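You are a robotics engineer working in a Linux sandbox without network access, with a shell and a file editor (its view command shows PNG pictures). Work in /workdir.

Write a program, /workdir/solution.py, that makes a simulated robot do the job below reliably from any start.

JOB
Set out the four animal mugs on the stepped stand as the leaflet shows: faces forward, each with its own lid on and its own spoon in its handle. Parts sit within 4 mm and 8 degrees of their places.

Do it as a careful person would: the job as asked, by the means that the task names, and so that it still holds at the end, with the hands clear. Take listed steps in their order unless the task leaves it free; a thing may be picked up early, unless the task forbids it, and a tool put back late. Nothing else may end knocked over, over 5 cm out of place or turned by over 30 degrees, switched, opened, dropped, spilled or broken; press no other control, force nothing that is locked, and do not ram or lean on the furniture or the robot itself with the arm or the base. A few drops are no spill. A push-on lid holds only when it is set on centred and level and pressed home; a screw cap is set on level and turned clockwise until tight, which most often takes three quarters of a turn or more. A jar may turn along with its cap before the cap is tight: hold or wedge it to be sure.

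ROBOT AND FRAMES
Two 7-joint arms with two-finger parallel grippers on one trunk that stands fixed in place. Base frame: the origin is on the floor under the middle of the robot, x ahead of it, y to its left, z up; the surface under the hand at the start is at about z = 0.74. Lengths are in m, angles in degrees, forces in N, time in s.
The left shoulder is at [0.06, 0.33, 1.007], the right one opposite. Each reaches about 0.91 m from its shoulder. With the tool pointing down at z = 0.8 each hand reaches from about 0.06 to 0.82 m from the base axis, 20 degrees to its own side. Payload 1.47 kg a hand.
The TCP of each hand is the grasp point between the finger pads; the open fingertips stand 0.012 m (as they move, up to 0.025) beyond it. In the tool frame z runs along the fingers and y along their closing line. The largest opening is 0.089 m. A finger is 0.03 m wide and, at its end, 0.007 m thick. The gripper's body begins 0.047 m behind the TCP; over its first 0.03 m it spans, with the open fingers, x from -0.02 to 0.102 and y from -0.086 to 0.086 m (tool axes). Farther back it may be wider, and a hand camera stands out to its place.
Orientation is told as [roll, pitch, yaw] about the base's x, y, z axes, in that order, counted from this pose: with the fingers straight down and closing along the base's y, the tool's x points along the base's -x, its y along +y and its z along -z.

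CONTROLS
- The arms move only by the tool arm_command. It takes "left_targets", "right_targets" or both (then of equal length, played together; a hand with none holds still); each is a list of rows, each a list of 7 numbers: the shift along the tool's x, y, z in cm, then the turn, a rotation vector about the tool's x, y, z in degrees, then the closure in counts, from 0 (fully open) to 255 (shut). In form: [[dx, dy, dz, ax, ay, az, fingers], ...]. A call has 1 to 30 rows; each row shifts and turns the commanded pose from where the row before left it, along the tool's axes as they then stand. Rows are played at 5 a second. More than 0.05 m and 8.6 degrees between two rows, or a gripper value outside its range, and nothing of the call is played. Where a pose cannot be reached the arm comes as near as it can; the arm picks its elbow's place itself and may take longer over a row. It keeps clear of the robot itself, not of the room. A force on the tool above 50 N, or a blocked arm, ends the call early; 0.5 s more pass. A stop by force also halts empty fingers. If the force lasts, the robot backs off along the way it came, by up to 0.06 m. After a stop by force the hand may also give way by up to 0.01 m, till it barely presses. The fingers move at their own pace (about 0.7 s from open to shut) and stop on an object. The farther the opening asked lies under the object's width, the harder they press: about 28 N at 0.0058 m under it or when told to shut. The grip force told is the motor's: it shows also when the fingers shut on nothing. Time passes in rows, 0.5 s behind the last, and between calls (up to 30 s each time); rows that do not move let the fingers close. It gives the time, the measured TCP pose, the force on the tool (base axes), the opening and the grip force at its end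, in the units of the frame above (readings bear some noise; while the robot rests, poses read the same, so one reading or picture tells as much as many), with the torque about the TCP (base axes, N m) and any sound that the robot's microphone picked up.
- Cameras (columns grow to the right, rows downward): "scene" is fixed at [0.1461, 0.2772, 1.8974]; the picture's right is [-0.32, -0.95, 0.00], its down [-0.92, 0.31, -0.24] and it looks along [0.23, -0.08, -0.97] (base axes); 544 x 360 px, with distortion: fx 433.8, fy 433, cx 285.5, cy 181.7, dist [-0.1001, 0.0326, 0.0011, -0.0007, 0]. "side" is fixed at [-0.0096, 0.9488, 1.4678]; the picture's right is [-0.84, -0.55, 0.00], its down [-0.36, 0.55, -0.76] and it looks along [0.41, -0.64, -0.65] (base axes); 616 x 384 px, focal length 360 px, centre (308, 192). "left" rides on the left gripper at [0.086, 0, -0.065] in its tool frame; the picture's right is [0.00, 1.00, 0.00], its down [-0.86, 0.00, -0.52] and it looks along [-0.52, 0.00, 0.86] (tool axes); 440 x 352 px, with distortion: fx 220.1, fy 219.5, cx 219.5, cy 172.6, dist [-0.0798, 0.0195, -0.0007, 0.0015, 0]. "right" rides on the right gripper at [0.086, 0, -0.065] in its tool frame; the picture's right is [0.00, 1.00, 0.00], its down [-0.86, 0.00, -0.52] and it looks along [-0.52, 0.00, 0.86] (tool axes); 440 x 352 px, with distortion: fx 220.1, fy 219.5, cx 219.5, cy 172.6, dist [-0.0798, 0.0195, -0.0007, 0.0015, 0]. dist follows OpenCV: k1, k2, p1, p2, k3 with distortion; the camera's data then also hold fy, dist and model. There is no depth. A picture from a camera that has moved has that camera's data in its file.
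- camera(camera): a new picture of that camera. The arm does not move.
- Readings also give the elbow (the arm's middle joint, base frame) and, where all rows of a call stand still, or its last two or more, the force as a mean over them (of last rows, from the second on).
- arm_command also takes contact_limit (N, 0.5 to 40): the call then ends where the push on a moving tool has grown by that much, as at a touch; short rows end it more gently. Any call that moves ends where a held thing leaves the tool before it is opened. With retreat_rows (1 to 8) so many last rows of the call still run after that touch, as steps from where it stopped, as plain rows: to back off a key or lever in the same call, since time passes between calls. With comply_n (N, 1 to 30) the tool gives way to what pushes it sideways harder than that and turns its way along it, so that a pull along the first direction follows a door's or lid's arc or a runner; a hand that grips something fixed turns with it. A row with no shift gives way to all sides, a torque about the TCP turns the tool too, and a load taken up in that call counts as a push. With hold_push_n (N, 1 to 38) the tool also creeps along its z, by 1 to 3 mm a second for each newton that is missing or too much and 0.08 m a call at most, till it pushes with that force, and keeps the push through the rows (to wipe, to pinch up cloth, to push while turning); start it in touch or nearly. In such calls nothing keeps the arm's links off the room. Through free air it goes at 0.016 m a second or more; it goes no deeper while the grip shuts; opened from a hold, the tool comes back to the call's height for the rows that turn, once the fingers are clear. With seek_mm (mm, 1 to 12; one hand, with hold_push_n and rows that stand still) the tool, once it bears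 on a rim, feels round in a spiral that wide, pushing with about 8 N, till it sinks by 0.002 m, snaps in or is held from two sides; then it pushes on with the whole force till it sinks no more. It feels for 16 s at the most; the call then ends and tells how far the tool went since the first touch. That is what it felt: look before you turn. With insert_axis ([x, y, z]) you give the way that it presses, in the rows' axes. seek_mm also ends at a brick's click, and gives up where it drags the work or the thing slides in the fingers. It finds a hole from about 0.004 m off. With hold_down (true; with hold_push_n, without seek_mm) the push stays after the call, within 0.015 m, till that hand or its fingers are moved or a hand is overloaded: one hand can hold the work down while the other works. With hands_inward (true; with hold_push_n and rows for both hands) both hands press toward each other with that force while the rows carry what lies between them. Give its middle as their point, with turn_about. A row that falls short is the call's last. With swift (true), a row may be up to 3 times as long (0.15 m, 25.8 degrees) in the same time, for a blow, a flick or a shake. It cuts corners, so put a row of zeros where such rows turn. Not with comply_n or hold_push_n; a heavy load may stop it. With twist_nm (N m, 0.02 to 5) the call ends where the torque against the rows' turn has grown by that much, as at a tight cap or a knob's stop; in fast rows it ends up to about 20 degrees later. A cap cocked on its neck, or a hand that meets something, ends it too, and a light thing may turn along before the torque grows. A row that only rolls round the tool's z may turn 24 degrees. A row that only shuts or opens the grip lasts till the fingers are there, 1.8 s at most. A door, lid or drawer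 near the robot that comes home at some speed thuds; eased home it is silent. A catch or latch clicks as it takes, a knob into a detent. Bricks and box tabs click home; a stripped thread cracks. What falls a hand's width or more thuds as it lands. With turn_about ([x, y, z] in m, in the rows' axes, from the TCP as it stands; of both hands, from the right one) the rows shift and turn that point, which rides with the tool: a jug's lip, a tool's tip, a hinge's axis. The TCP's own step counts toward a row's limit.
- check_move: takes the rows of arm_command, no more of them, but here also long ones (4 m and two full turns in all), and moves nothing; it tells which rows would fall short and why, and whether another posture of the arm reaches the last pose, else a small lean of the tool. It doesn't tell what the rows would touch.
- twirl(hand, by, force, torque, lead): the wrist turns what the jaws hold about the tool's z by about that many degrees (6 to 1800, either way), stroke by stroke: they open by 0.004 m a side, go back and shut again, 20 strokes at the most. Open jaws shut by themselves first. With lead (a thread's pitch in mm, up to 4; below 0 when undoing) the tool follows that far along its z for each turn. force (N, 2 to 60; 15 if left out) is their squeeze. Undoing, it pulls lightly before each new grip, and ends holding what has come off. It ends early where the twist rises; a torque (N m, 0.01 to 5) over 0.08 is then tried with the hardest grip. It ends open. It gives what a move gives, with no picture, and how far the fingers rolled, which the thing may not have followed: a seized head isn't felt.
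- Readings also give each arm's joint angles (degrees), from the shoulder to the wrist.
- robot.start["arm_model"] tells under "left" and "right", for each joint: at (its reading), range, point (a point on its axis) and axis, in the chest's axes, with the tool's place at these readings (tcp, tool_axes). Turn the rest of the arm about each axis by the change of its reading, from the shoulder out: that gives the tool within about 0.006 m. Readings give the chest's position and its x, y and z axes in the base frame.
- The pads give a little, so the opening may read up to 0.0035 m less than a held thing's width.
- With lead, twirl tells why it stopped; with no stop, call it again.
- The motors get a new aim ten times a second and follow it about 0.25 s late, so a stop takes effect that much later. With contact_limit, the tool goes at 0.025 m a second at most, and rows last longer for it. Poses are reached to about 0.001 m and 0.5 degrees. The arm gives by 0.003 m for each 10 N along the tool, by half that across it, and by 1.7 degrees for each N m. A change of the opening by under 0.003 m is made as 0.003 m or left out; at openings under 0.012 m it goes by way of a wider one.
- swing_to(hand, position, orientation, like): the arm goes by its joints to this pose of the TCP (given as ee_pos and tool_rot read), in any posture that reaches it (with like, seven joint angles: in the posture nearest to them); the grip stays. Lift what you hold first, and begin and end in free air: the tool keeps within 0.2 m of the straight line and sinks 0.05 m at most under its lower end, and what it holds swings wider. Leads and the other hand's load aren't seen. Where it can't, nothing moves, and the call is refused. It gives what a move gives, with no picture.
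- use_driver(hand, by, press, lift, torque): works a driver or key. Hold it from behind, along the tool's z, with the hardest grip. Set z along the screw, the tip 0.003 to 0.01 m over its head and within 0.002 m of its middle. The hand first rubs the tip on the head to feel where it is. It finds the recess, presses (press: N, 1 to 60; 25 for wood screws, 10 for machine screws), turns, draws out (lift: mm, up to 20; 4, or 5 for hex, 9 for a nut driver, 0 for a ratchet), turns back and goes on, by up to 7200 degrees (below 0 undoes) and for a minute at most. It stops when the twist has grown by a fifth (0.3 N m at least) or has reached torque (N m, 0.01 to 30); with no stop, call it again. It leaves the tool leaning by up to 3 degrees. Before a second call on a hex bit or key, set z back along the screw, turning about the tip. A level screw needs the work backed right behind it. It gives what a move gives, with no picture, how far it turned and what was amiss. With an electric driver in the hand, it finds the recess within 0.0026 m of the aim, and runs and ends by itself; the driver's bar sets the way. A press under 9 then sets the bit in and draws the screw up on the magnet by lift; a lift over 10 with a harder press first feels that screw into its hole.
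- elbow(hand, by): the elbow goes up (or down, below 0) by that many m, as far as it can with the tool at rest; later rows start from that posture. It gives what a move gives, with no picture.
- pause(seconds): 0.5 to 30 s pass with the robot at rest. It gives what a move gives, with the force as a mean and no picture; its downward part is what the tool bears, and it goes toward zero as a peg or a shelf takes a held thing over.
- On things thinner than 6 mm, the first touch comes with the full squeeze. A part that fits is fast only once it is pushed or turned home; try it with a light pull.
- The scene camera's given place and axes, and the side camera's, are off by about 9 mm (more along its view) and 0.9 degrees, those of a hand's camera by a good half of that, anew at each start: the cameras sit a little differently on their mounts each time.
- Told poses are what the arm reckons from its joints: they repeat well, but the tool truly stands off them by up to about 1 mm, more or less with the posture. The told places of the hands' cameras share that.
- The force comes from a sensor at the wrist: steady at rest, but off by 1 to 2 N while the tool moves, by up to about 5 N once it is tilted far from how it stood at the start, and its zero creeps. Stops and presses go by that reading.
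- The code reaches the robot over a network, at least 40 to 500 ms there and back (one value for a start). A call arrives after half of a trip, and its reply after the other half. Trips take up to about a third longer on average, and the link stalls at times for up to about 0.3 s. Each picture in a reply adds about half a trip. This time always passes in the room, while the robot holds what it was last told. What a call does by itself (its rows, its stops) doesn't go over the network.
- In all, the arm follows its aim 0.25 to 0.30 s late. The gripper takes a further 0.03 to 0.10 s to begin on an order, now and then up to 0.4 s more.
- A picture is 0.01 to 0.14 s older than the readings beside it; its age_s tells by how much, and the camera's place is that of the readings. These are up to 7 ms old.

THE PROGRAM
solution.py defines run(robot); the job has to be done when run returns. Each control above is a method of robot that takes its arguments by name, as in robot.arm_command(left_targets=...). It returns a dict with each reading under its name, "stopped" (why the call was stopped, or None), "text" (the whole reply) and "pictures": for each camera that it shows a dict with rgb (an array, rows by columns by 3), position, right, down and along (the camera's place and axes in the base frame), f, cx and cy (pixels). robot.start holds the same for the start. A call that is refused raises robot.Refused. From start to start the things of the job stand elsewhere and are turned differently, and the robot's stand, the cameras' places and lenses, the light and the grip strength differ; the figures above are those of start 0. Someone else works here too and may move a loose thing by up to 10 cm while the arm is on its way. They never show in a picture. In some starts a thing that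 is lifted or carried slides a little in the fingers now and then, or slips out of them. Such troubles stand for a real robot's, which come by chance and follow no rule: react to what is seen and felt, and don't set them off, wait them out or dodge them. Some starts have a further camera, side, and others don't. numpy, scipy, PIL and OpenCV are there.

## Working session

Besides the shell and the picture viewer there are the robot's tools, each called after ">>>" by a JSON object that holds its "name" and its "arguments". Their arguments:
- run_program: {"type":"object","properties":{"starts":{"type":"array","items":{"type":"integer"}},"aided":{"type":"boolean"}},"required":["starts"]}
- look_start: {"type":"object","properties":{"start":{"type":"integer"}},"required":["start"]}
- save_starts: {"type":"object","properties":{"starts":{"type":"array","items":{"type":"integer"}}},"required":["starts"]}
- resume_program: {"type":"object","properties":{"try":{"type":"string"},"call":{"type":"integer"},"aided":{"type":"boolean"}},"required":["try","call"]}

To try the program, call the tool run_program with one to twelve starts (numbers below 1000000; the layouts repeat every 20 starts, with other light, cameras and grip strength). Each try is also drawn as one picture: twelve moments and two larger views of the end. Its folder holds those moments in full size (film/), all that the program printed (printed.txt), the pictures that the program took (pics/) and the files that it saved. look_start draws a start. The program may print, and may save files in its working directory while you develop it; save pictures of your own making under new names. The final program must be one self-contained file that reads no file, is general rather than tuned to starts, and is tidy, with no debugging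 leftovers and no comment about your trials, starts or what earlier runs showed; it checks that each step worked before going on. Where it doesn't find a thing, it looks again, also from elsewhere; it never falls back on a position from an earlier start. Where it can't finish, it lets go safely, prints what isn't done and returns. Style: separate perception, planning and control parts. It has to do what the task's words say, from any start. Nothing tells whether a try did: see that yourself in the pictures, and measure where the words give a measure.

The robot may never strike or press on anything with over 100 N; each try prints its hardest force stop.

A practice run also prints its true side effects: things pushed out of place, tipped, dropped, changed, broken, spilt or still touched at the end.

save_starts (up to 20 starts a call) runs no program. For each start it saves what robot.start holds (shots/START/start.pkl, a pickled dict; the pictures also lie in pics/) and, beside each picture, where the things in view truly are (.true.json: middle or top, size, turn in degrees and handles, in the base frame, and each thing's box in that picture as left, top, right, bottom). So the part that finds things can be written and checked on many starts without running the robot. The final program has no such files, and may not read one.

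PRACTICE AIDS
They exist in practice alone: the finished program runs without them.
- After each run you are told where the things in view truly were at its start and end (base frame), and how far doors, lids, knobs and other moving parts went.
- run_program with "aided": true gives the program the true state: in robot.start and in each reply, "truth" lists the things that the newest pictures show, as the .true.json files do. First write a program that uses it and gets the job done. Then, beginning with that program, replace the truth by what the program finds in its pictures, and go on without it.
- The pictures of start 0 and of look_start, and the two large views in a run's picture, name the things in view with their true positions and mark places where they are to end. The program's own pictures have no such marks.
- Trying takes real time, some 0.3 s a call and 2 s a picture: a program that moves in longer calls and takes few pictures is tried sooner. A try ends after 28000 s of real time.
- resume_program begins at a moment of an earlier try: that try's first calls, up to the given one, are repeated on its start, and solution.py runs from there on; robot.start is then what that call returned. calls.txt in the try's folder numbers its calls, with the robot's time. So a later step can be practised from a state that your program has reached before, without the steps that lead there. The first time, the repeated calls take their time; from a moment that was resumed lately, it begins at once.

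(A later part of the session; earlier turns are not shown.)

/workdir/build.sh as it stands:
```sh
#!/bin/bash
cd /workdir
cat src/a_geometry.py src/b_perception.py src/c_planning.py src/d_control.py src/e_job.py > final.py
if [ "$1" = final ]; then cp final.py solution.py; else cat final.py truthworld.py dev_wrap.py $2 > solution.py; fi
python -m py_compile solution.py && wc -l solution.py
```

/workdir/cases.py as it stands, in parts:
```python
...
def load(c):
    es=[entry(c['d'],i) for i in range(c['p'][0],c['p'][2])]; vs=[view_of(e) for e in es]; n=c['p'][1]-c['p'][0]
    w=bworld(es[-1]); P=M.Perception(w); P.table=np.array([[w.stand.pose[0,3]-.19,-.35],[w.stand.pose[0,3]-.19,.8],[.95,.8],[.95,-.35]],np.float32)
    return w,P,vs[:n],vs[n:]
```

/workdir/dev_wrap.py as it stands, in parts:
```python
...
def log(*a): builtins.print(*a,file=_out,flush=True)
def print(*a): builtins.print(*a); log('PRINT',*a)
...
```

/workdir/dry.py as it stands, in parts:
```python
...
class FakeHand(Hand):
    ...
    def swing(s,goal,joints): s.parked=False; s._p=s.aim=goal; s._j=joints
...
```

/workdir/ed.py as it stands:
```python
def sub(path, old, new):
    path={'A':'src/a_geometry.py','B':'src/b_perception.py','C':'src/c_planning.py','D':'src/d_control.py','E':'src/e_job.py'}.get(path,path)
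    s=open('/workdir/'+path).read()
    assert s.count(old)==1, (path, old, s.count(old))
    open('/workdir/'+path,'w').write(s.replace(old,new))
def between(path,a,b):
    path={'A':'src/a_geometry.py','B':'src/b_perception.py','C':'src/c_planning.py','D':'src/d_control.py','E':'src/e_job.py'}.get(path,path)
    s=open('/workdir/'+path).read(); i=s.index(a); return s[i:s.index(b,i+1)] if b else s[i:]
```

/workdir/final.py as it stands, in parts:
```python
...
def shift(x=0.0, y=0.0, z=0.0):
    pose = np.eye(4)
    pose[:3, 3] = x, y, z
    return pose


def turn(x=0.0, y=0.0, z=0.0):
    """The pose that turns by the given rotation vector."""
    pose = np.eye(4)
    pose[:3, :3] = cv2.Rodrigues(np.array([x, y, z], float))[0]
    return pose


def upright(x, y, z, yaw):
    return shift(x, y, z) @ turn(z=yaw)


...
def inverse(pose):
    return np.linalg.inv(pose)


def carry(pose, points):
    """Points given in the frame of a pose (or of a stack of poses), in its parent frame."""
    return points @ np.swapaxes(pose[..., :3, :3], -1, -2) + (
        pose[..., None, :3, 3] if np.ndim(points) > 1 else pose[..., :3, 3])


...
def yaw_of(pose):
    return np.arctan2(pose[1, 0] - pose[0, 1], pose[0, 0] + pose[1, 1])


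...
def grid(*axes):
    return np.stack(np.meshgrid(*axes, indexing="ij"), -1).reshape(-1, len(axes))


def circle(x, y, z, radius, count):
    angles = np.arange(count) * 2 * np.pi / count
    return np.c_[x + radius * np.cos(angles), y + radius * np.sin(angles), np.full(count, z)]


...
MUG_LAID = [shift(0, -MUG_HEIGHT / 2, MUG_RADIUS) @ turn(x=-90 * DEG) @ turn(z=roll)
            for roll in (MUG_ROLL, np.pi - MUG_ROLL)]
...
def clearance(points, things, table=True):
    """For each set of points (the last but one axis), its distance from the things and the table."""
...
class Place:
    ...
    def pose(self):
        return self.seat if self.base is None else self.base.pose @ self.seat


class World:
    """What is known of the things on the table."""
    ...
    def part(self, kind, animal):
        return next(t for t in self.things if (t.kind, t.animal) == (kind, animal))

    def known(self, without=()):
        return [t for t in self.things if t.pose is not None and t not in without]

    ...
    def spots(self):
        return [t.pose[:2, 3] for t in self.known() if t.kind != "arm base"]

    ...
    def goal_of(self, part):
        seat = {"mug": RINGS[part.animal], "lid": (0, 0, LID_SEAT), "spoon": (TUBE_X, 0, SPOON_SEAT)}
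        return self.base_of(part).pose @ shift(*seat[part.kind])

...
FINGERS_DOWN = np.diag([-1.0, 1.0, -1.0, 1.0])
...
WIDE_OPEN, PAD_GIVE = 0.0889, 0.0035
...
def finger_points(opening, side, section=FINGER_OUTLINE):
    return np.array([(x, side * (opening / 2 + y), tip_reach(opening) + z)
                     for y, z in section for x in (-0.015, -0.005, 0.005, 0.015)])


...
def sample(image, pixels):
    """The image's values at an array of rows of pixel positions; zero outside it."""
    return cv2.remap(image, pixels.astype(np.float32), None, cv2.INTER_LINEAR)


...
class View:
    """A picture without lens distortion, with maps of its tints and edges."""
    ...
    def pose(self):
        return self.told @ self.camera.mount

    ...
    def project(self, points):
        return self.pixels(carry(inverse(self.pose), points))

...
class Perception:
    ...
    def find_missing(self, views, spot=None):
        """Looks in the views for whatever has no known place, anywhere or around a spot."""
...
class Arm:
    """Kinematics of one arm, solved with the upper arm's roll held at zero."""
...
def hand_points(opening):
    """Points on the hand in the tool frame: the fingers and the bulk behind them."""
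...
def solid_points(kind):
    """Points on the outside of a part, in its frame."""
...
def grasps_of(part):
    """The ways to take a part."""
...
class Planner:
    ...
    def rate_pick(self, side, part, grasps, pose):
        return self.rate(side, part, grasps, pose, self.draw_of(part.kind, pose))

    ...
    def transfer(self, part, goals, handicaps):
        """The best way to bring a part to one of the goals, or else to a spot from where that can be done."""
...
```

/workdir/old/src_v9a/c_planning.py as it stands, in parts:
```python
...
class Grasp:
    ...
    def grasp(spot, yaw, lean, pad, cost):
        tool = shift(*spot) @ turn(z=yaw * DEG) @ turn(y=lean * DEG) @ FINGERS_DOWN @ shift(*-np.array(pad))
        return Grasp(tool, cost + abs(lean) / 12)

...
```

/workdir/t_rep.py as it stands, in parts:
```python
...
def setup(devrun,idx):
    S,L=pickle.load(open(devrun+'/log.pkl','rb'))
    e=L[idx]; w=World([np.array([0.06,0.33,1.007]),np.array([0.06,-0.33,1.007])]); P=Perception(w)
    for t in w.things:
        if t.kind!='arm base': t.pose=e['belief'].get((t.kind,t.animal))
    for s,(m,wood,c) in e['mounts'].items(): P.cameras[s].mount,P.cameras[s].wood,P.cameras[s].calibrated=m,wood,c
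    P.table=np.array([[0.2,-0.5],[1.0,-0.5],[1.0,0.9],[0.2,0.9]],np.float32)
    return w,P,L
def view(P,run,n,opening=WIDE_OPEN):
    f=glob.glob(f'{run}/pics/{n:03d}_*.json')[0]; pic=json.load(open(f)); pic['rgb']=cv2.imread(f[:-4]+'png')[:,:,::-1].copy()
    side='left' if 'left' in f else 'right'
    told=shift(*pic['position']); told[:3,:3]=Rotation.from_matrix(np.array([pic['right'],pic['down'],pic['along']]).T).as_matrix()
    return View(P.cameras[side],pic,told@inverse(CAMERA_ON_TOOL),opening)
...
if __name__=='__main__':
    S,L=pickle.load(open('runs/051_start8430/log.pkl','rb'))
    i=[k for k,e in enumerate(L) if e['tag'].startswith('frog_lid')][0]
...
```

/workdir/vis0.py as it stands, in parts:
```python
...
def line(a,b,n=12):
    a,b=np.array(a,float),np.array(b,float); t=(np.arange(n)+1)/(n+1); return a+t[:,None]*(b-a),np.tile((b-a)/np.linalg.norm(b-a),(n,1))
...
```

>>> {"name": "run_program", "arguments": {"starts": [8430], "aided": true}}

```text
start 8430: the program ran to its end; ended at 61 s after 47 calls; force stops 0; side effects: none; picture: runs/052_start8430/film.png
truly, at the start (base frame, m): stepped mug stand middle [0.558, 0.202, 0.773], turned -92.0 degrees; bunny mug middle [0.754, 0.369, 0.776], turned 10.0 degrees; bunny lid middle [0.601, -0.122, 0.762], turned -91.0 degrees; pink china spoon middle [0.722, -0.087, 0.803], turned -74.0 degrees; frog mug middle [0.791, 0.542, 0.776], turned 55.0 degrees; frog lid middle [0.522, -0.013, 0.758], turned 179.0 degrees; green china spoon middle [0.75, -0.187, 0.803], turned -74.0 degrees; fox mug middle [0.613, 0.684, 0.776], turned 110.0 degrees; fox lid middle [0.491, -0.131, 0.758], turned -111.0 degrees; orange china spoon middle [0.736, -0.137, 0.803], turned -74.0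 degrees; koala mug middle [0.546, 0.544, 0.776], turned 171.0 degrees; koala lid middle [0.519, -0.271, 0.758], turned 113.0 degrees; grey china spoon middle [0.708, -0.037, 0.803], turned -74.0 degrees; spoon block middle [0.73, -0.111, 0.758], turned -74.0 degrees
truly, at the end (base frame, m): stepped mug stand middle [0.558, 0.202, 0.773], turned -92.0 degrees; bunny mug middle [0.754, 0.369, 0.776], turned 10.0 degrees; bunny lid middle [0.601, -0.122, 0.762], turned -91.0 degrees; pink china spoon middle [0.722, -0.087, 0.803], turned -74.0 degrees; frog mug middle [0.791, 0.542, 0.776], turned 55.0 degrees; frog lid middle [0.522, -0.013, 0.758], turned 179.0 degrees; green china spoon middle [0.75, -0.187, 0.803], turned -74.0 degrees; fox mug middle [0.613, 0.684, 0.776], turned 110.0 degrees; fox lid middle [0.491, -0.131, 0.758], turned -111.0 degrees; orange china spoon middle [0.736, -0.137, 0.803], turned -74.0 degrees; koala mug middle [0.546, 0.544, 0.776], turned 171.0 degrees; koala lid middle [0.519, -0.271, 0.758], turned 113.0 degrees; grey china spoon middle [0.708, -0.037, 0.803], turned -74.0 degrees
[ True] [[ 24.4 -17.5   0.  116.9  54.4  64.7  96.8]] [0.4 0.  1.2]
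[ True] [[ 30.6 -10.3   0.   98.3  34.4  73.  115.9]] [0.4 0.  1.2]
```

```bash
cd /workdir && export OMP_NUM_THREADS=1 && cat > t_hand.py <<'EOF'
from t_rep import *
import sys
w,P,L=setup('runs/051_start8430',40)
out=pickle.load(open('runs/052_start8430/hand.pkl','rb'))
ims=[]; K=3.4
for tool,width,rt,pic in [out[i] for i in (0,2,3,5)]:
    v=View(P.cameras['right'],pic,rt,WIDE_OPEN)
    eye=carry(inverse(tool),v.pose[:3,3]); x=0.012*np.sign(eye[0])
    ys=np.arange(-100,100,1/K)/1000; zs=np.arange(-140,35,1/K)/1000
    g=np.stack([np.full((len(zs),len(ys)),x),*np.meshgrid(ys,zs)],-1)
    im=sample(v.rgb,v.project(carry(tool,g.reshape(-1,3))).reshape(len(zs),len(ys),2))
    im=(255*(im/255)**0.55).astype(np.uint8)[:,:,::-1].copy()
    for y in range(-100,100,20): cv2.line(im,(int((y+100)*K),0),(int((y+100)*K),12),(0,0,255),1); cv2.putText(im,str(y),(int((y+100)*K),24),0,.35,(0,0,255))
    for z in range(-140,35,20): cv2.putText(im,'-'+str(z),(0,int((z+140)*K)+3),0,.35,(0,0,255))
    for p in hand_points(width): 
        if abs(p[0])<0.031: cv2.circle(im,(int((p[1]*1000+100)*K),int((p[2]*1000+140)*K)),2,(0,255,255),-1)
    print(width,eye); ims.append(im)
cv2.imwrite('v/x.png',np.vstack([np.hstack(ims[:2]),np.hstack(ims[2:])]))
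EOF
python t_hand.py
```

```text
0.0889 [-0.26657912  0.00776069 -0.06938202]
0.04 [-0.26657912  0.00776069 -0.06938202]
0.0281 [-0.26657912  0.00776069 -0.06938202]
0.0 [-0.26657912  0.00776069 -0.06938202]
```

View /workdir/v/x.png

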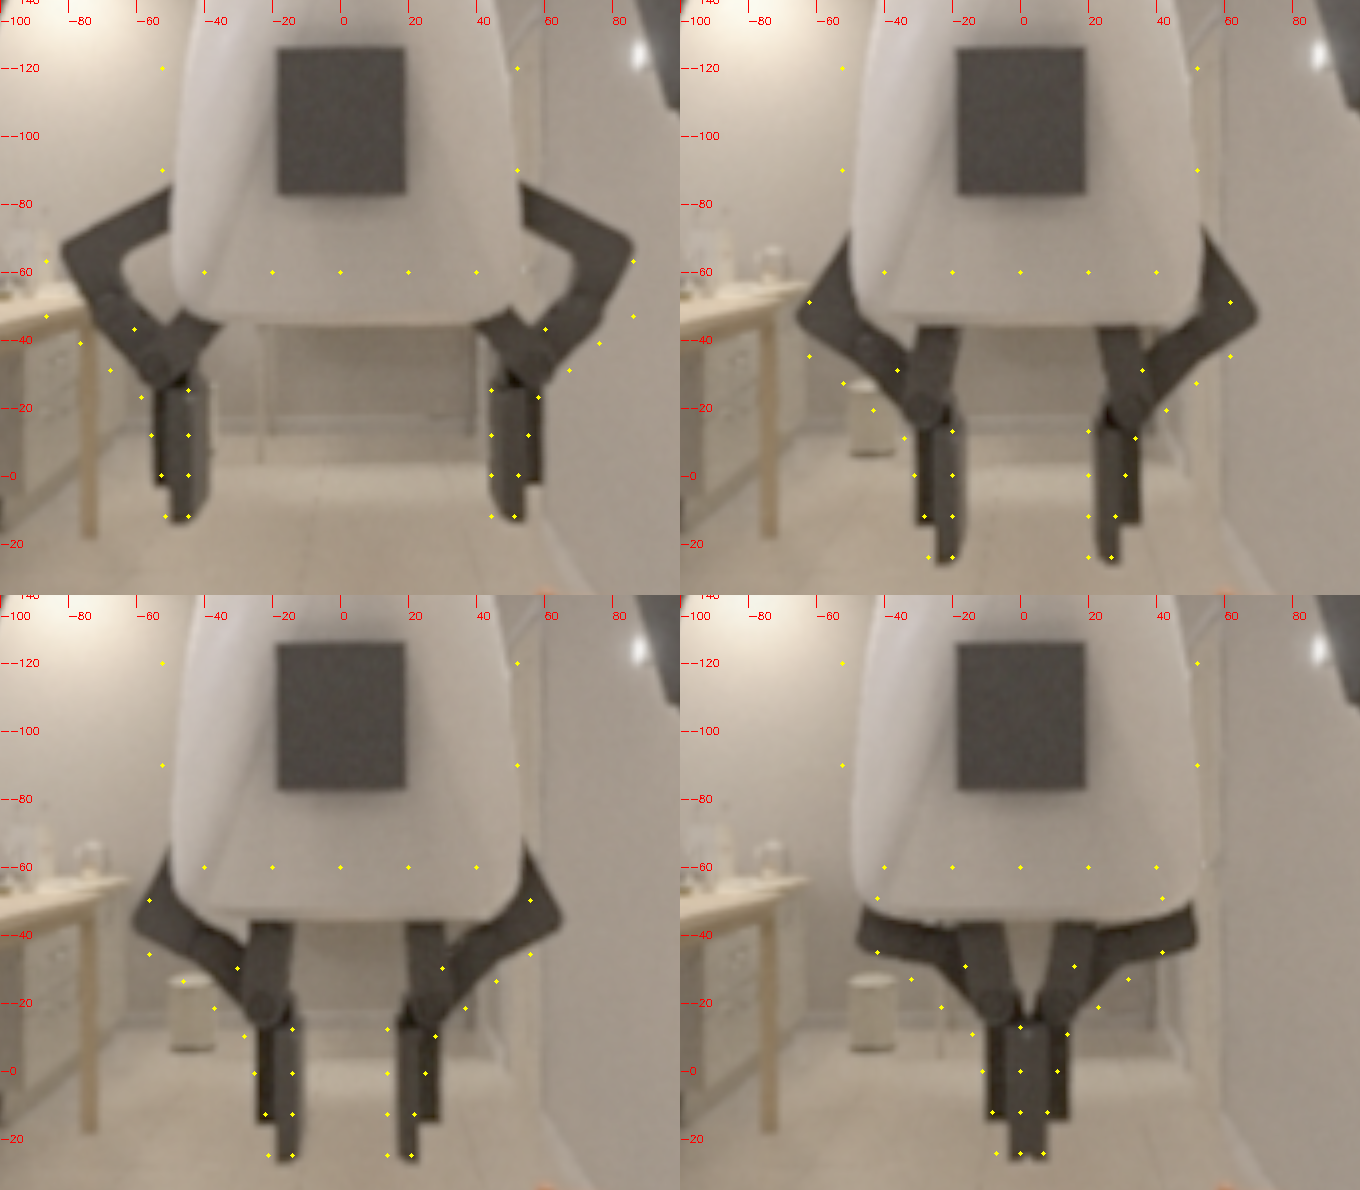

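```bash
cd /workdir && export OMP_NUM_THREADS=1 OPENBLAS_NUM_THREADS=1 && cat dry.py | head -70; nproc; cp final.py final_old.py
```

```text
# offline dry run of the job's logic and planning on made-up layouts; perception and contact are faked
import pickle,glob,sys,time,os
exec(compile(open('final.py').read(),'final.py','exec'))
np.set_printoptions(precision=0,suppress=True,linewidth=200)
if not os.path.exists('layouts.pkl'):
    L={}
    for d in sorted(glob.glob('runs/02[7-9]_*')+glob.glob('runs/044_*')):
        S,log=pickle.load(open(d+'/log.pkl','rb')); e=next(e for e in log if ':' in e['tag'])
        L[int(d.split('start')[1])%20]=({k:v for k,v in S.items() if k not in('pictures','truth')},{k:v for k,v in e['belief'].items() if v is not None and k[0]!='arm base'})
    pickle.dump(L,open('layouts.pkl','wb'))
L=pickle.load(open('layouts.pkl','rb'))
def foot(t):
    P=carry(t.pose,solid_points(t.kind)) if t.kind in('mug','lid') else None
    if P is None: P=np.vstack([carry(t.pose@f,grid(*[np.linspace(-h,h,2+int(h/.01)) for h in half])) for f,half,_ in SOLIDS[t.kind]])
    return P
def make(seed,J=0.05):
    r=np.random.default_rng(seed); k=list(L)[r.integers(len(L))]; S,B=L[k]; G=shift(*r.uniform(-.03,.03,2))
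    while True:
        T={}
        for key in [('leaflet',None),('carton',None),('stand',None),('block',None)]+[(a,b) for a in('mug','lid') for b in ANIMALS]:
            if key not in B: continue
            for n in range(60):
                P=G@B[key]
                if key[0] not in('leaflet','carton'):
                    yaw={'stand':r.choice([-90,-90,0,90,180])+r.uniform(-12,12),'block':r.uniform(-110,-70)}.get(key[0],r.uniform(0,360))
                    P=upright(*(P[:2,3]+r.uniform(-J,J,2)*(1+n/30)),TABLE,yaw*DEG)
                t=Thing(*key,P); F=foot(t)
                if key[0] in('leaflet','carton') or (clearance(F[None],list(T.values()),table=False)[0]>0.02 and F[:,0].min()>min(v[0,3] for v in B.values())-0.05): break
            else: break
            T[key]=t
        else: break
        G=shift(*r.uniform(-.03,.03,2))
    if seed>=1000:  # things pushed up against others
        for key in [list(T)[i] for i in r.choice(np.arange(len(T)-8,len(T)),3,replace=False)]:
            best=None
            for n in range(12):
                a=r.uniform(0,2*np.pi); t=Thing(*key,shift(*(r.uniform(.04,.1)*np.array([np.cos(a),np.sin(a)])))@T[key].pose); F=foot(t)
                g=clearance(F[None],[v for q,v in T.items() if q!=key],table=False)[0]
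                if g>0.004 and F[:,0].min()>min(v[0,3] for v in B.values())-0.05 and (best is None or g<best[0]): best=g,t
            if best: T[key]=best[1]
    P={k:t.pose for k,t in T.items()}
    for a in ANIMALS: P['spoon',a]=P['block',None]@inverse(B['block',None])@B['spoon',a]
    return k,S,P
EV=[]
class FakeHand(Hand):
    def __init__(s,robot,side):
        s.robot,s.side,s.reply,s.parked=robot,side,robot.start,False; s._p=Hand0.pose.fget(s); s._j=Hand0.joints.fget(s); s._w=WIDE_OPEN; s.aim=s._p
        s.arm=Arm(robot.start['arm_model'][side],np.array(robot.start['chest position'])); s.arm.limits=np.radians(robot.start['arm_model'][side]['range']); s.arm.limits[3,0]=max(s.arm.limits[3,0],15*DEG)
    pose=property(lambda s:s._p); joints=property(lambda s:s._j); width=property(lambda s:s._w)
    def settle(s): pass
    def set_opening(s,o): s._w=o or s.robot.job.handler.grasp.width
    def slide(s,goal,stride=0.03,touch=None,rest=True):
        s.parked=False; j,ok=s.arm.solve(goal[None],s._j)
        if not ok[0]: EV.append('SHORT'); raise Setback('fell short')
        s._p=s.aim=goal; s._j=j[0]; return False
    def swing(s,goal,joints): s.parked=False; s._p=s.aim=goal; s._j=joints
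Hand0=Hand; Hand=FakeHand
class V: pass
Rig.look=lambda s,h: V()
for n in 'measure shows recognise'.split(): setattr(Perception,n,lambda s,views,*a,**k: bool(views))
for n in 'belies measure_held measure_mouth measure_nudge measure_knock calibrate find_lying_spoons'.split(): setattr(Perception,n,lambda *a,**k: False)
_lf=Scout.look_at_face
def _lf2(s,part,h,d,pitch=0.,behind=False):
    v=_lf(s,part,h,d,pitch,behind)
    for x in v: x.behind=behind
    if not v: EV.append(f'noview {part}')
    return v
Scout.look_at_face=_lf2
mark_strengths=lambda view,lid,o:[0 if view.behind else 1.2]
def _lower(s,hand,part,goal):
1
```

```bash
cd /workdir && export OMP_NUM_THREADS=1 OPENBLAS_NUM_THREADS=1 && python - <<'EOF'
from ed import sub
sub('A', '''def tip_reach(opening):
    """How far the fingertips stand beyond the TCP; they swing out as they close."""
    return np.sqrt(0.055 ** 2 - (0.035465 - (WIDE_OPEN - opening) / 2) ** 2) - 0.030039
''', '''def link_angle(opening):
    """The angle between the closing line and the links on which the fingers swing."""
    return np.arccos((0.035465 - (WIDE_OPEN - opening) / 2) / 0.055)


def tip_reach(opening):
    """How far the fingertips stand beyond the TCP; they swing out as they close."""
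    return 0.055 * np.sin(link_angle(opening)) - 0.030039
''')
sub('C', '''    fingers = [finger_points(opening, side) for side in (-1, 1)]
    palm = grid((-0.03, 0, 0.03), (-0.04, -0.02, 0, 0.02, 0.04), (-0.06,))
''', '''    link = shift(0, 0.035, -0.0911) @ turn(x=link_angle(opening) - link_angle(WIDE_OPEN))
    knuckle = carry(link, np.array([(x, y, z) for x in (-0.01, 0, 0.01)
                                    for y, z in ((0.036, 0.012), (0.051, 0.021), (0.051, 0.026), (0.046, 0.035))]))
    rib = grid((-0.008, 0.008), [opening / 2 + 0.0125], [tip_reach(opening) - 0.011])  # on the back of a finger
    fingers = [np.vstack([finger_points(opening, 1), knuckle, rib]) * (1, side, 1) for side in (-1, 1)]
    palm = np.vstack([grid((-0.02, 0.02), (-0.04, -0.02, 0, 0.02, 0.04), (-0.047,)),
                      grid((-0.03, 0, 0.03), (-0.048, -0.024, 0, 0.024, 0.048), (-0.065,))])
''')
sub('C', '"""Points on the hand in the tool frame: the fingers and the bulk behind them."""', '"""Points on the hand in the tool frame: the fingers, their jutting links and the bulk behind them."""')
EOF
./build.sh final && python t_hand.py >/dev/null && sed -n 70,120p dry.py
```

```text
2408 solution.py
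def _lower(s,hand,part,goal):
    aim=goal@inverse(part.pose)@hand.aim; hand.slide(shift(z=HANDLING[part.kind].insert)@aim); hand.slide(aim); s.watch(hand,part); return True
Handler.lower=_lower
_tr=Planner.transfer
def _tr2(s,part,goals,h):
    r=_tr(s,part,goals,h)
    if not any(r.goal is g for g in goals): EV.append(f'relay {part}')
    elif r.cost>9: EV.append(f'cost{r.cost:.0f} {part}')
    return r
Planner.transfer=_tr2
_ad=Job.advance
def _ad2(s,part,share):
    try: _ad(s,part,share)
    except Setback as e: EV.append(f'[{part}: {e}]'); raise
Job.advance=_ad2
Scout.find_again=lambda *a: None
class Rb: Refused=Exception
def dry(S,P):
    rb=Rb(); rb.start=S; job=rb.job=Job(rb); EV.clear(); done=[]
    def fm(s,views,spot=None):
        if not done:
            for t in s.world.things:
                if (t.kind,t.animal) in P: t.pose=P[t.kind,t.animal]
            done.append(1)
    Perception.find_missing=fm; Scout.comb=lambda *a: None
    try: job.run()
    except Setback as e: EV.append(f'END {e}')
    return job
if __name__=='__main__':
    for seed in (range(int(sys.argv[1]),int(sys.argv[2]),int(sys.argv[3])) if len(sys.argv)==4 else map(int,sys.argv[1].split(','))):
        k,S,P=make(seed); t0=time.time(); job=dry(S,P); bad=[str(p) for p in job.world.parts if not job.in_place(p)]
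        st=P['stand',None]; ev=collections.Counter(EV)
        print(seed,f'L{k}',np.r_[1000*st[:2,3],yaw_of(st)/DEG],f'{time.time()-t0:.0f}s','BAD '+str(bad) if bad else 'ok','; '.join(f'{e}'+(f' x{n}' if n>1 else '') for e,n in ev.items()),flush=True)
```

View /workdir/v/x.png

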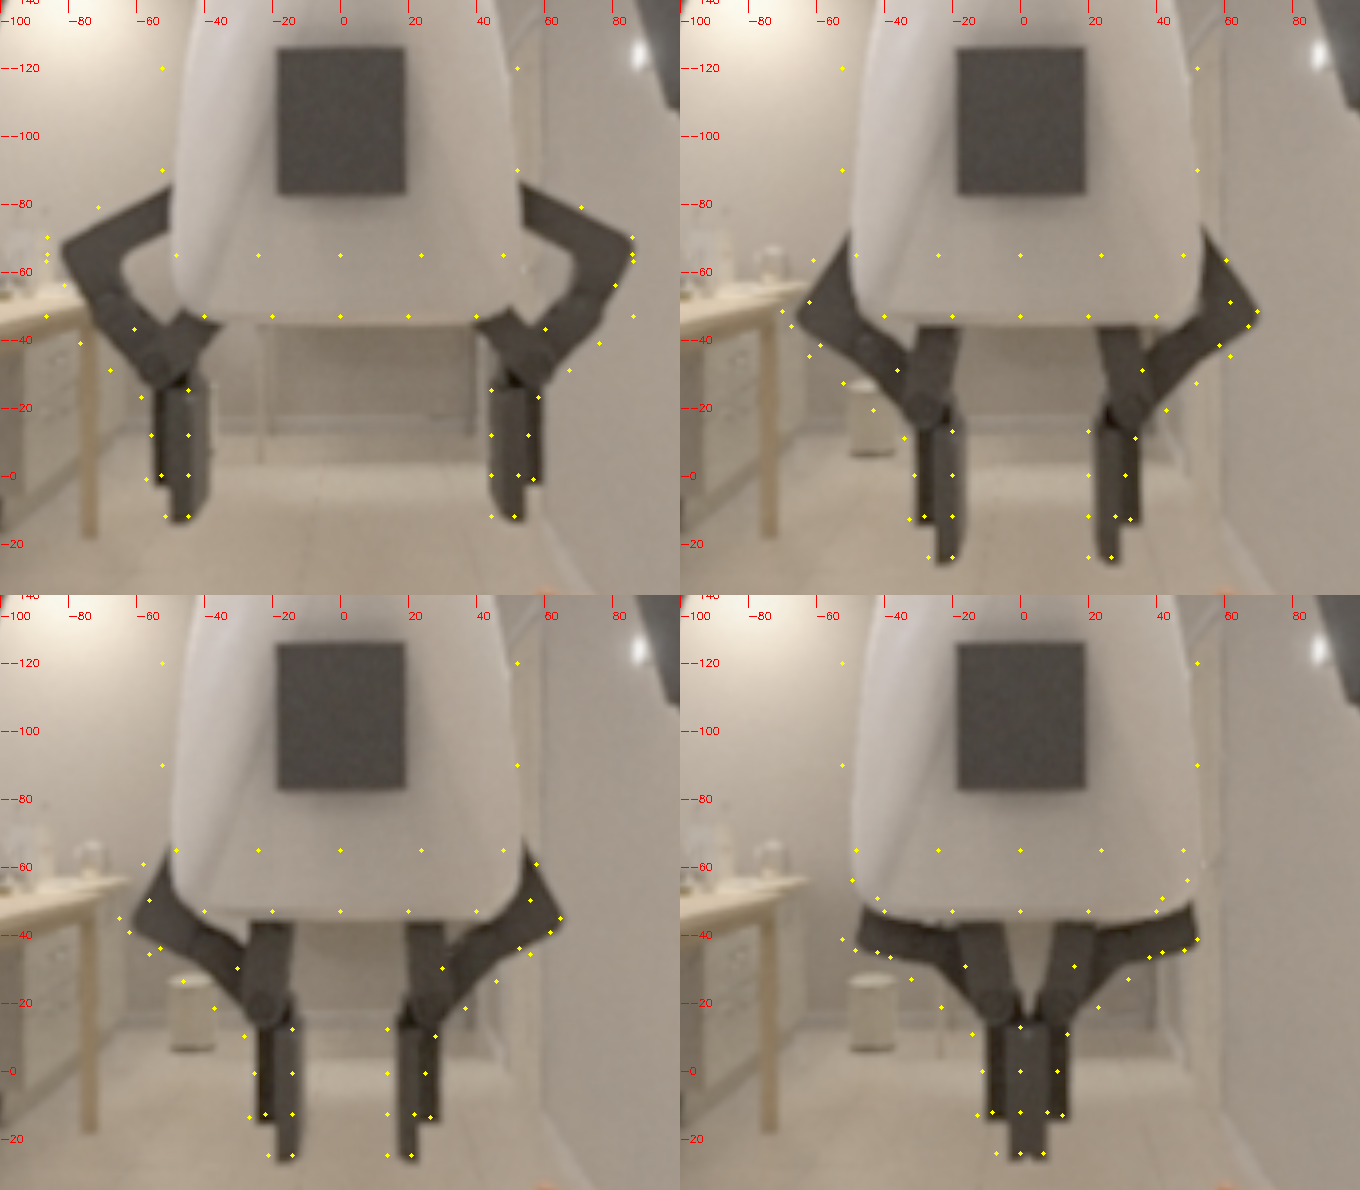

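```bash
cd /workdir && export OMP_NUM_THREADS=1 OPENBLAS_NUM_THREADS=1 && cat > t_rep3.py <<'EOF'
from t_rep import *
np.set_printoptions(precision=1,suppress=True)
S,L=pickle.load(open('runs/051_start8430/log.pkl','rb'))
i=[k for k,e in enumerate(L) if e['tag'].startswith('frog_lid')][0]
w,P,L=setup('runs/051_start8430',i); run='runs/050_start8430'
mug,lid=w.part('mug','frog'),w.part('lid','frog')
vs=[view(P,run,n) for n in (215,218)]; lid.pose=None; P.find_missing(vs)
arms={s:Arm(S['arm_model'][s],np.array(S['chest position'])) for s in('left','right')}
pl=Planner(w,arms)
for k in range(2):
    t=pl.transfer(lid,[w.goal_of(lid)],{'left':0,'right':1}); T=lid.pose@t.grasp.tool
    print(t.side,t.cost,np.degrees(np.arccos(-T[2,2])),np.degrees(yaw_of(t.grasp.tool@FINGERS_DOWN)),1000*clearance(carry(T,hand_points(t.grasp.opening)),w.known([lid])))
    lid.pose=lid.pose@turn(z=np.pi)
EOF
python t_rep3.py; timeout 500 python dry.py 1000 1024 1 | cut -c1-220
```

```text
left 4.354797376737494 12.00000036078148 -152.0 8.566469424008986
left 4.3547973767374915 12.00000036078148 -152.0 8.566469424008986
1000 L8 [426. 263.   4.] 14s ok 
1001 L13 [499. 194.  97.] 17s ok 
1002 L18 [357. 268.  88.] 17s ok relay bunny mug
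1003 L9 [460. 315. -86.] 15s ok 
1004 L0 [395. 241. -94.] 17s ok 
1005 L14 [474. 191. -87.] 14s ok 
1006 L16 [448. 294.  97.] 13s ok 
1007 L4 [462. 234. -97.] 14s ok 
1008 L12 [393. 138. -78.] 15s ok 
1009 L0 [386. 182. -95.] 16s ok 
1010 L19 [387. 152.  91.] 15s ok 
1011 L9 [ 486.  337. -100.] 15s ok 
1012 L0 [415. 157. -81.] 15s ok 
1013 L5 [503. 326.  89.] 15s ok 
1014 L17 [473. 236.  92.] 16s ok 
1015 L17 [ 476.  238. -100.] 16s ok 
1016 L18 [420. 202. -88.] 16s ok 
1017 L6 [614. 253. -98.] 15s ok 
1018 L10 [608. 282.  84.] 54s BAD ['frog mug', 'frog lid', 'frog spoon', 'fox spoon'] [frog mug: no way to take the frog mug] x18; relay bunny spoon; relay koala spoon; [fox spoon: no way to bring the fox spoon to its pl
1019 L11 [ 404.   88. -101.] 17s ok 
1020 L10 [584. 149.  93.] 16s ok 
1021 L7 [431. 297. -99.] 16s ok 
1022 L10 [612. 196. -86.] 29s BAD ['frog spoon', 'fox spoon'] [frog spoon: there is no place for the frog spoon] x6; [fox spoon: no way to take the fox spoon] x12; [frog spoon: no way to take the frog spoon] x11
1023 L9 [474. 307. -84.] 17s ok 
```

```bash
cd /workdir && export OMP_NUM_THREADS=1 OPENBLAS_NUM_THREADS=1 && sed "s/open('final.py')/open('final_old.py')/" dry.py > dry_old.py && timeout 200 python dry_old.py 1018,1022 | cut -c1-200; cat > t_cmp.py <<'EOF'
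# share of random fallen parts that have a pick, old against new hand model
import pickle,numpy as np,importlib,sys
L=pickle.load(open('layouts.pkl','rb'))
for name in ('final_old','final'):
    m=importlib.import_module(name); r=np.random.default_rng(1); res={}
    for n in range(60):
        k=list(L)[r.integers(len(L))]; S,B=L[k]
        arms={s:m.Arm(S['arm_model'][s],np.array(S['chest position'])) for s in('left','right')}
        w=m.World([a.shoulder for a in arms.values()])
        for t in w.things:
            if t.kind!='arm base': t.pose=B.get((t.kind,t.animal))
        for p in w.parts[:4]: p.pose=w.goal_of(p)
        w.first_spots=w.spots(); pl=m.Planner(w,arms)
        kind=('upturned lid','lying spoon','askew mug')[n%3]; t=w.part(kind,'frog'); w.part(t.sort,'frog').pose=None
        while True:
            t.pose=m.upright(*(w.stand.pose[:2,3]+r.uniform(-.25,.25,2)),m.TABLE,r.uniform(0,6.3))@(m.MUG_LAID[0] if kind=='askew mug' else np.eye(4))
            if t.pose[0,3]>0.25 and m.clearance(m.carry(t.pose,m.solid_points(kind)),w.known([t]),table=False)>0.003: break
        g=m.grasps_of(t); c=min((pl.rate_pick(s,t,g,t.pose)+[x.cost for x in g]).min() for s in arms)
        res.setdefault(kind,[]).append(round(float(c),1))
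    for k,v in res.items(): print(name,k,v)
EOF
python t_cmp.py
```

```text
1018 L10 [608. 282.  84.] 49s BAD ['frog mug', 'frog lid', 'frog spoon', 'fox spoon'] [frog mug: no way to take the frog mug] x18; relay bunny spoon; relay koala spoon; [fox spoon: no way to bring the
1022 L10 [612. 196. -86.] 25s BAD ['frog spoon', 'fox spoon'] [frog spoon: there is no place for the frog spoon] x6; [fox spoon: no way to take the fox spoon] x12; [frog spoon: no way to take the frog
final_old upturned lid [0.9, 6.6, 4.4, 1.3, 3.5, 1.3, inf, 0.7, 1.3, 3.5, 3.3, 1.0, 6.4, 3.5, 5.9, 1.3, 3.5, 3.3, 3.5, 1.3]
final_old lying spoon [1.6, 1.6, 1.6, 1.6, 1.8, 1.8, 1.6, 1.6, 1.6, 1.6, inf, 1.6, 1.6, 1.8, inf, 1.6, 1.6, 1.6, 1.6, 1.6]
final_old askew mug [1.9, 1.9, 4.0, 1.9, 3.8, 1.9, 1.9, 1.9, 1.9, 1.9, 3.8, 2.6, 1.9, 1.9, 2.2, 4.0, 1.9, 4.0, 3.8, 4.0]
final upturned lid [0.9, 6.6, 4.4, 1.3, 3.5, 1.3, inf, 0.7, 1.3, 3.5, 3.3, 1.0, 6.4, 3.5, 6.3, 1.3, 3.5, 3.3, 3.5, 1.3]
final lying spoon [1.6, 1.6, 1.6, 1.6, 1.8, 1.8, 1.6, 1.6, 1.6, 1.6, inf, 1.6, 1.6, 1.8, inf, 1.6, 1.6, 1.6, 1.6, 1.6]
final askew mug [1.9, 1.9, 4.0, 1.9, 3.8, 1.9, 1.9, 1.9, 1.9, 1.9, 3.8, 2.6, 1.9, 1.9, 2.2, 4.0, 1.9, 4.0, 3.8, 4.0]
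```

```bash
cd /workdir && mkdir -p old/src_v11a && cp src/*.py old/src_v11a/ && awk 'length>120' final.py; ./build.sh dev; cat odd.py
```

```text
2533 solution.py
import sys,re,glob
import numpy as np
def nums(l,key):
    m=re.search(key+r'\[([^\]]*)\]',l); return np.array(m.group(1).split(),float) if m else None
for d in sorted(sum([glob.glob('runs/'+p+'*') for p in sys.argv[1:]],[])):
    print('==',d); last=None
    for l in open(d+'/dev.txt'):
        l=l.rstrip(); show=False
        if re.search('FAIL|STOP|SETBACK|FIND|NOVIEW|REFUSED|RELAY|Traceback|Error|still missing: \\[.+\\]',l): show=True
        if 'shows' in l and 'review' in l: continue
        e=nums(l,'err'); dd=nums(l,' d')
        if e is not None and l.startswith('  n'):
            yaw=abs((e[3]+90)%180-90) if 'lid' in l else abs(e[3])
            if np.hypot(e[0],e[1])>(3.6 if 'spoon' in l else 2.6) or yaw>(4 if 'lid' in l else 3) or abs(e[2])>5: show=True
        if ' held ' in l and dd is not None and (np.abs(dd[:3]).max()>12 or np.abs(dd[3:]).max()>8): show=True
        if ' marks ' in l:
            v=eval(l[l.index('['):])
            if not v or 0.4<np.mean(v)<0.75: show=True
        if l.startswith('TRUE'):
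            bad=[]
            for t in l[5:].split(' | '):
                e=nums(t,' ')
                if np.linalg.norm(e[:3])>2.4 or abs(e[3])>3: bad.append(t)
            print('  TRUE worst:',bad); continue
        if l.startswith('survey'):
            g=[float(x) for x in re.findall(r"': ([\d.]+)",l)]
            if max(g)>0.03: print('  glare',g)
        if l.startswith('PRINT') and ('Not in' in l or 'Cannot' in l or 'Cannot' in l): show=True
        key=re.sub(r'n\d+ p\d+','',l)
        if show and key!=last: print(re.sub(r'\s+',' ',l)[:190]); last=key
```

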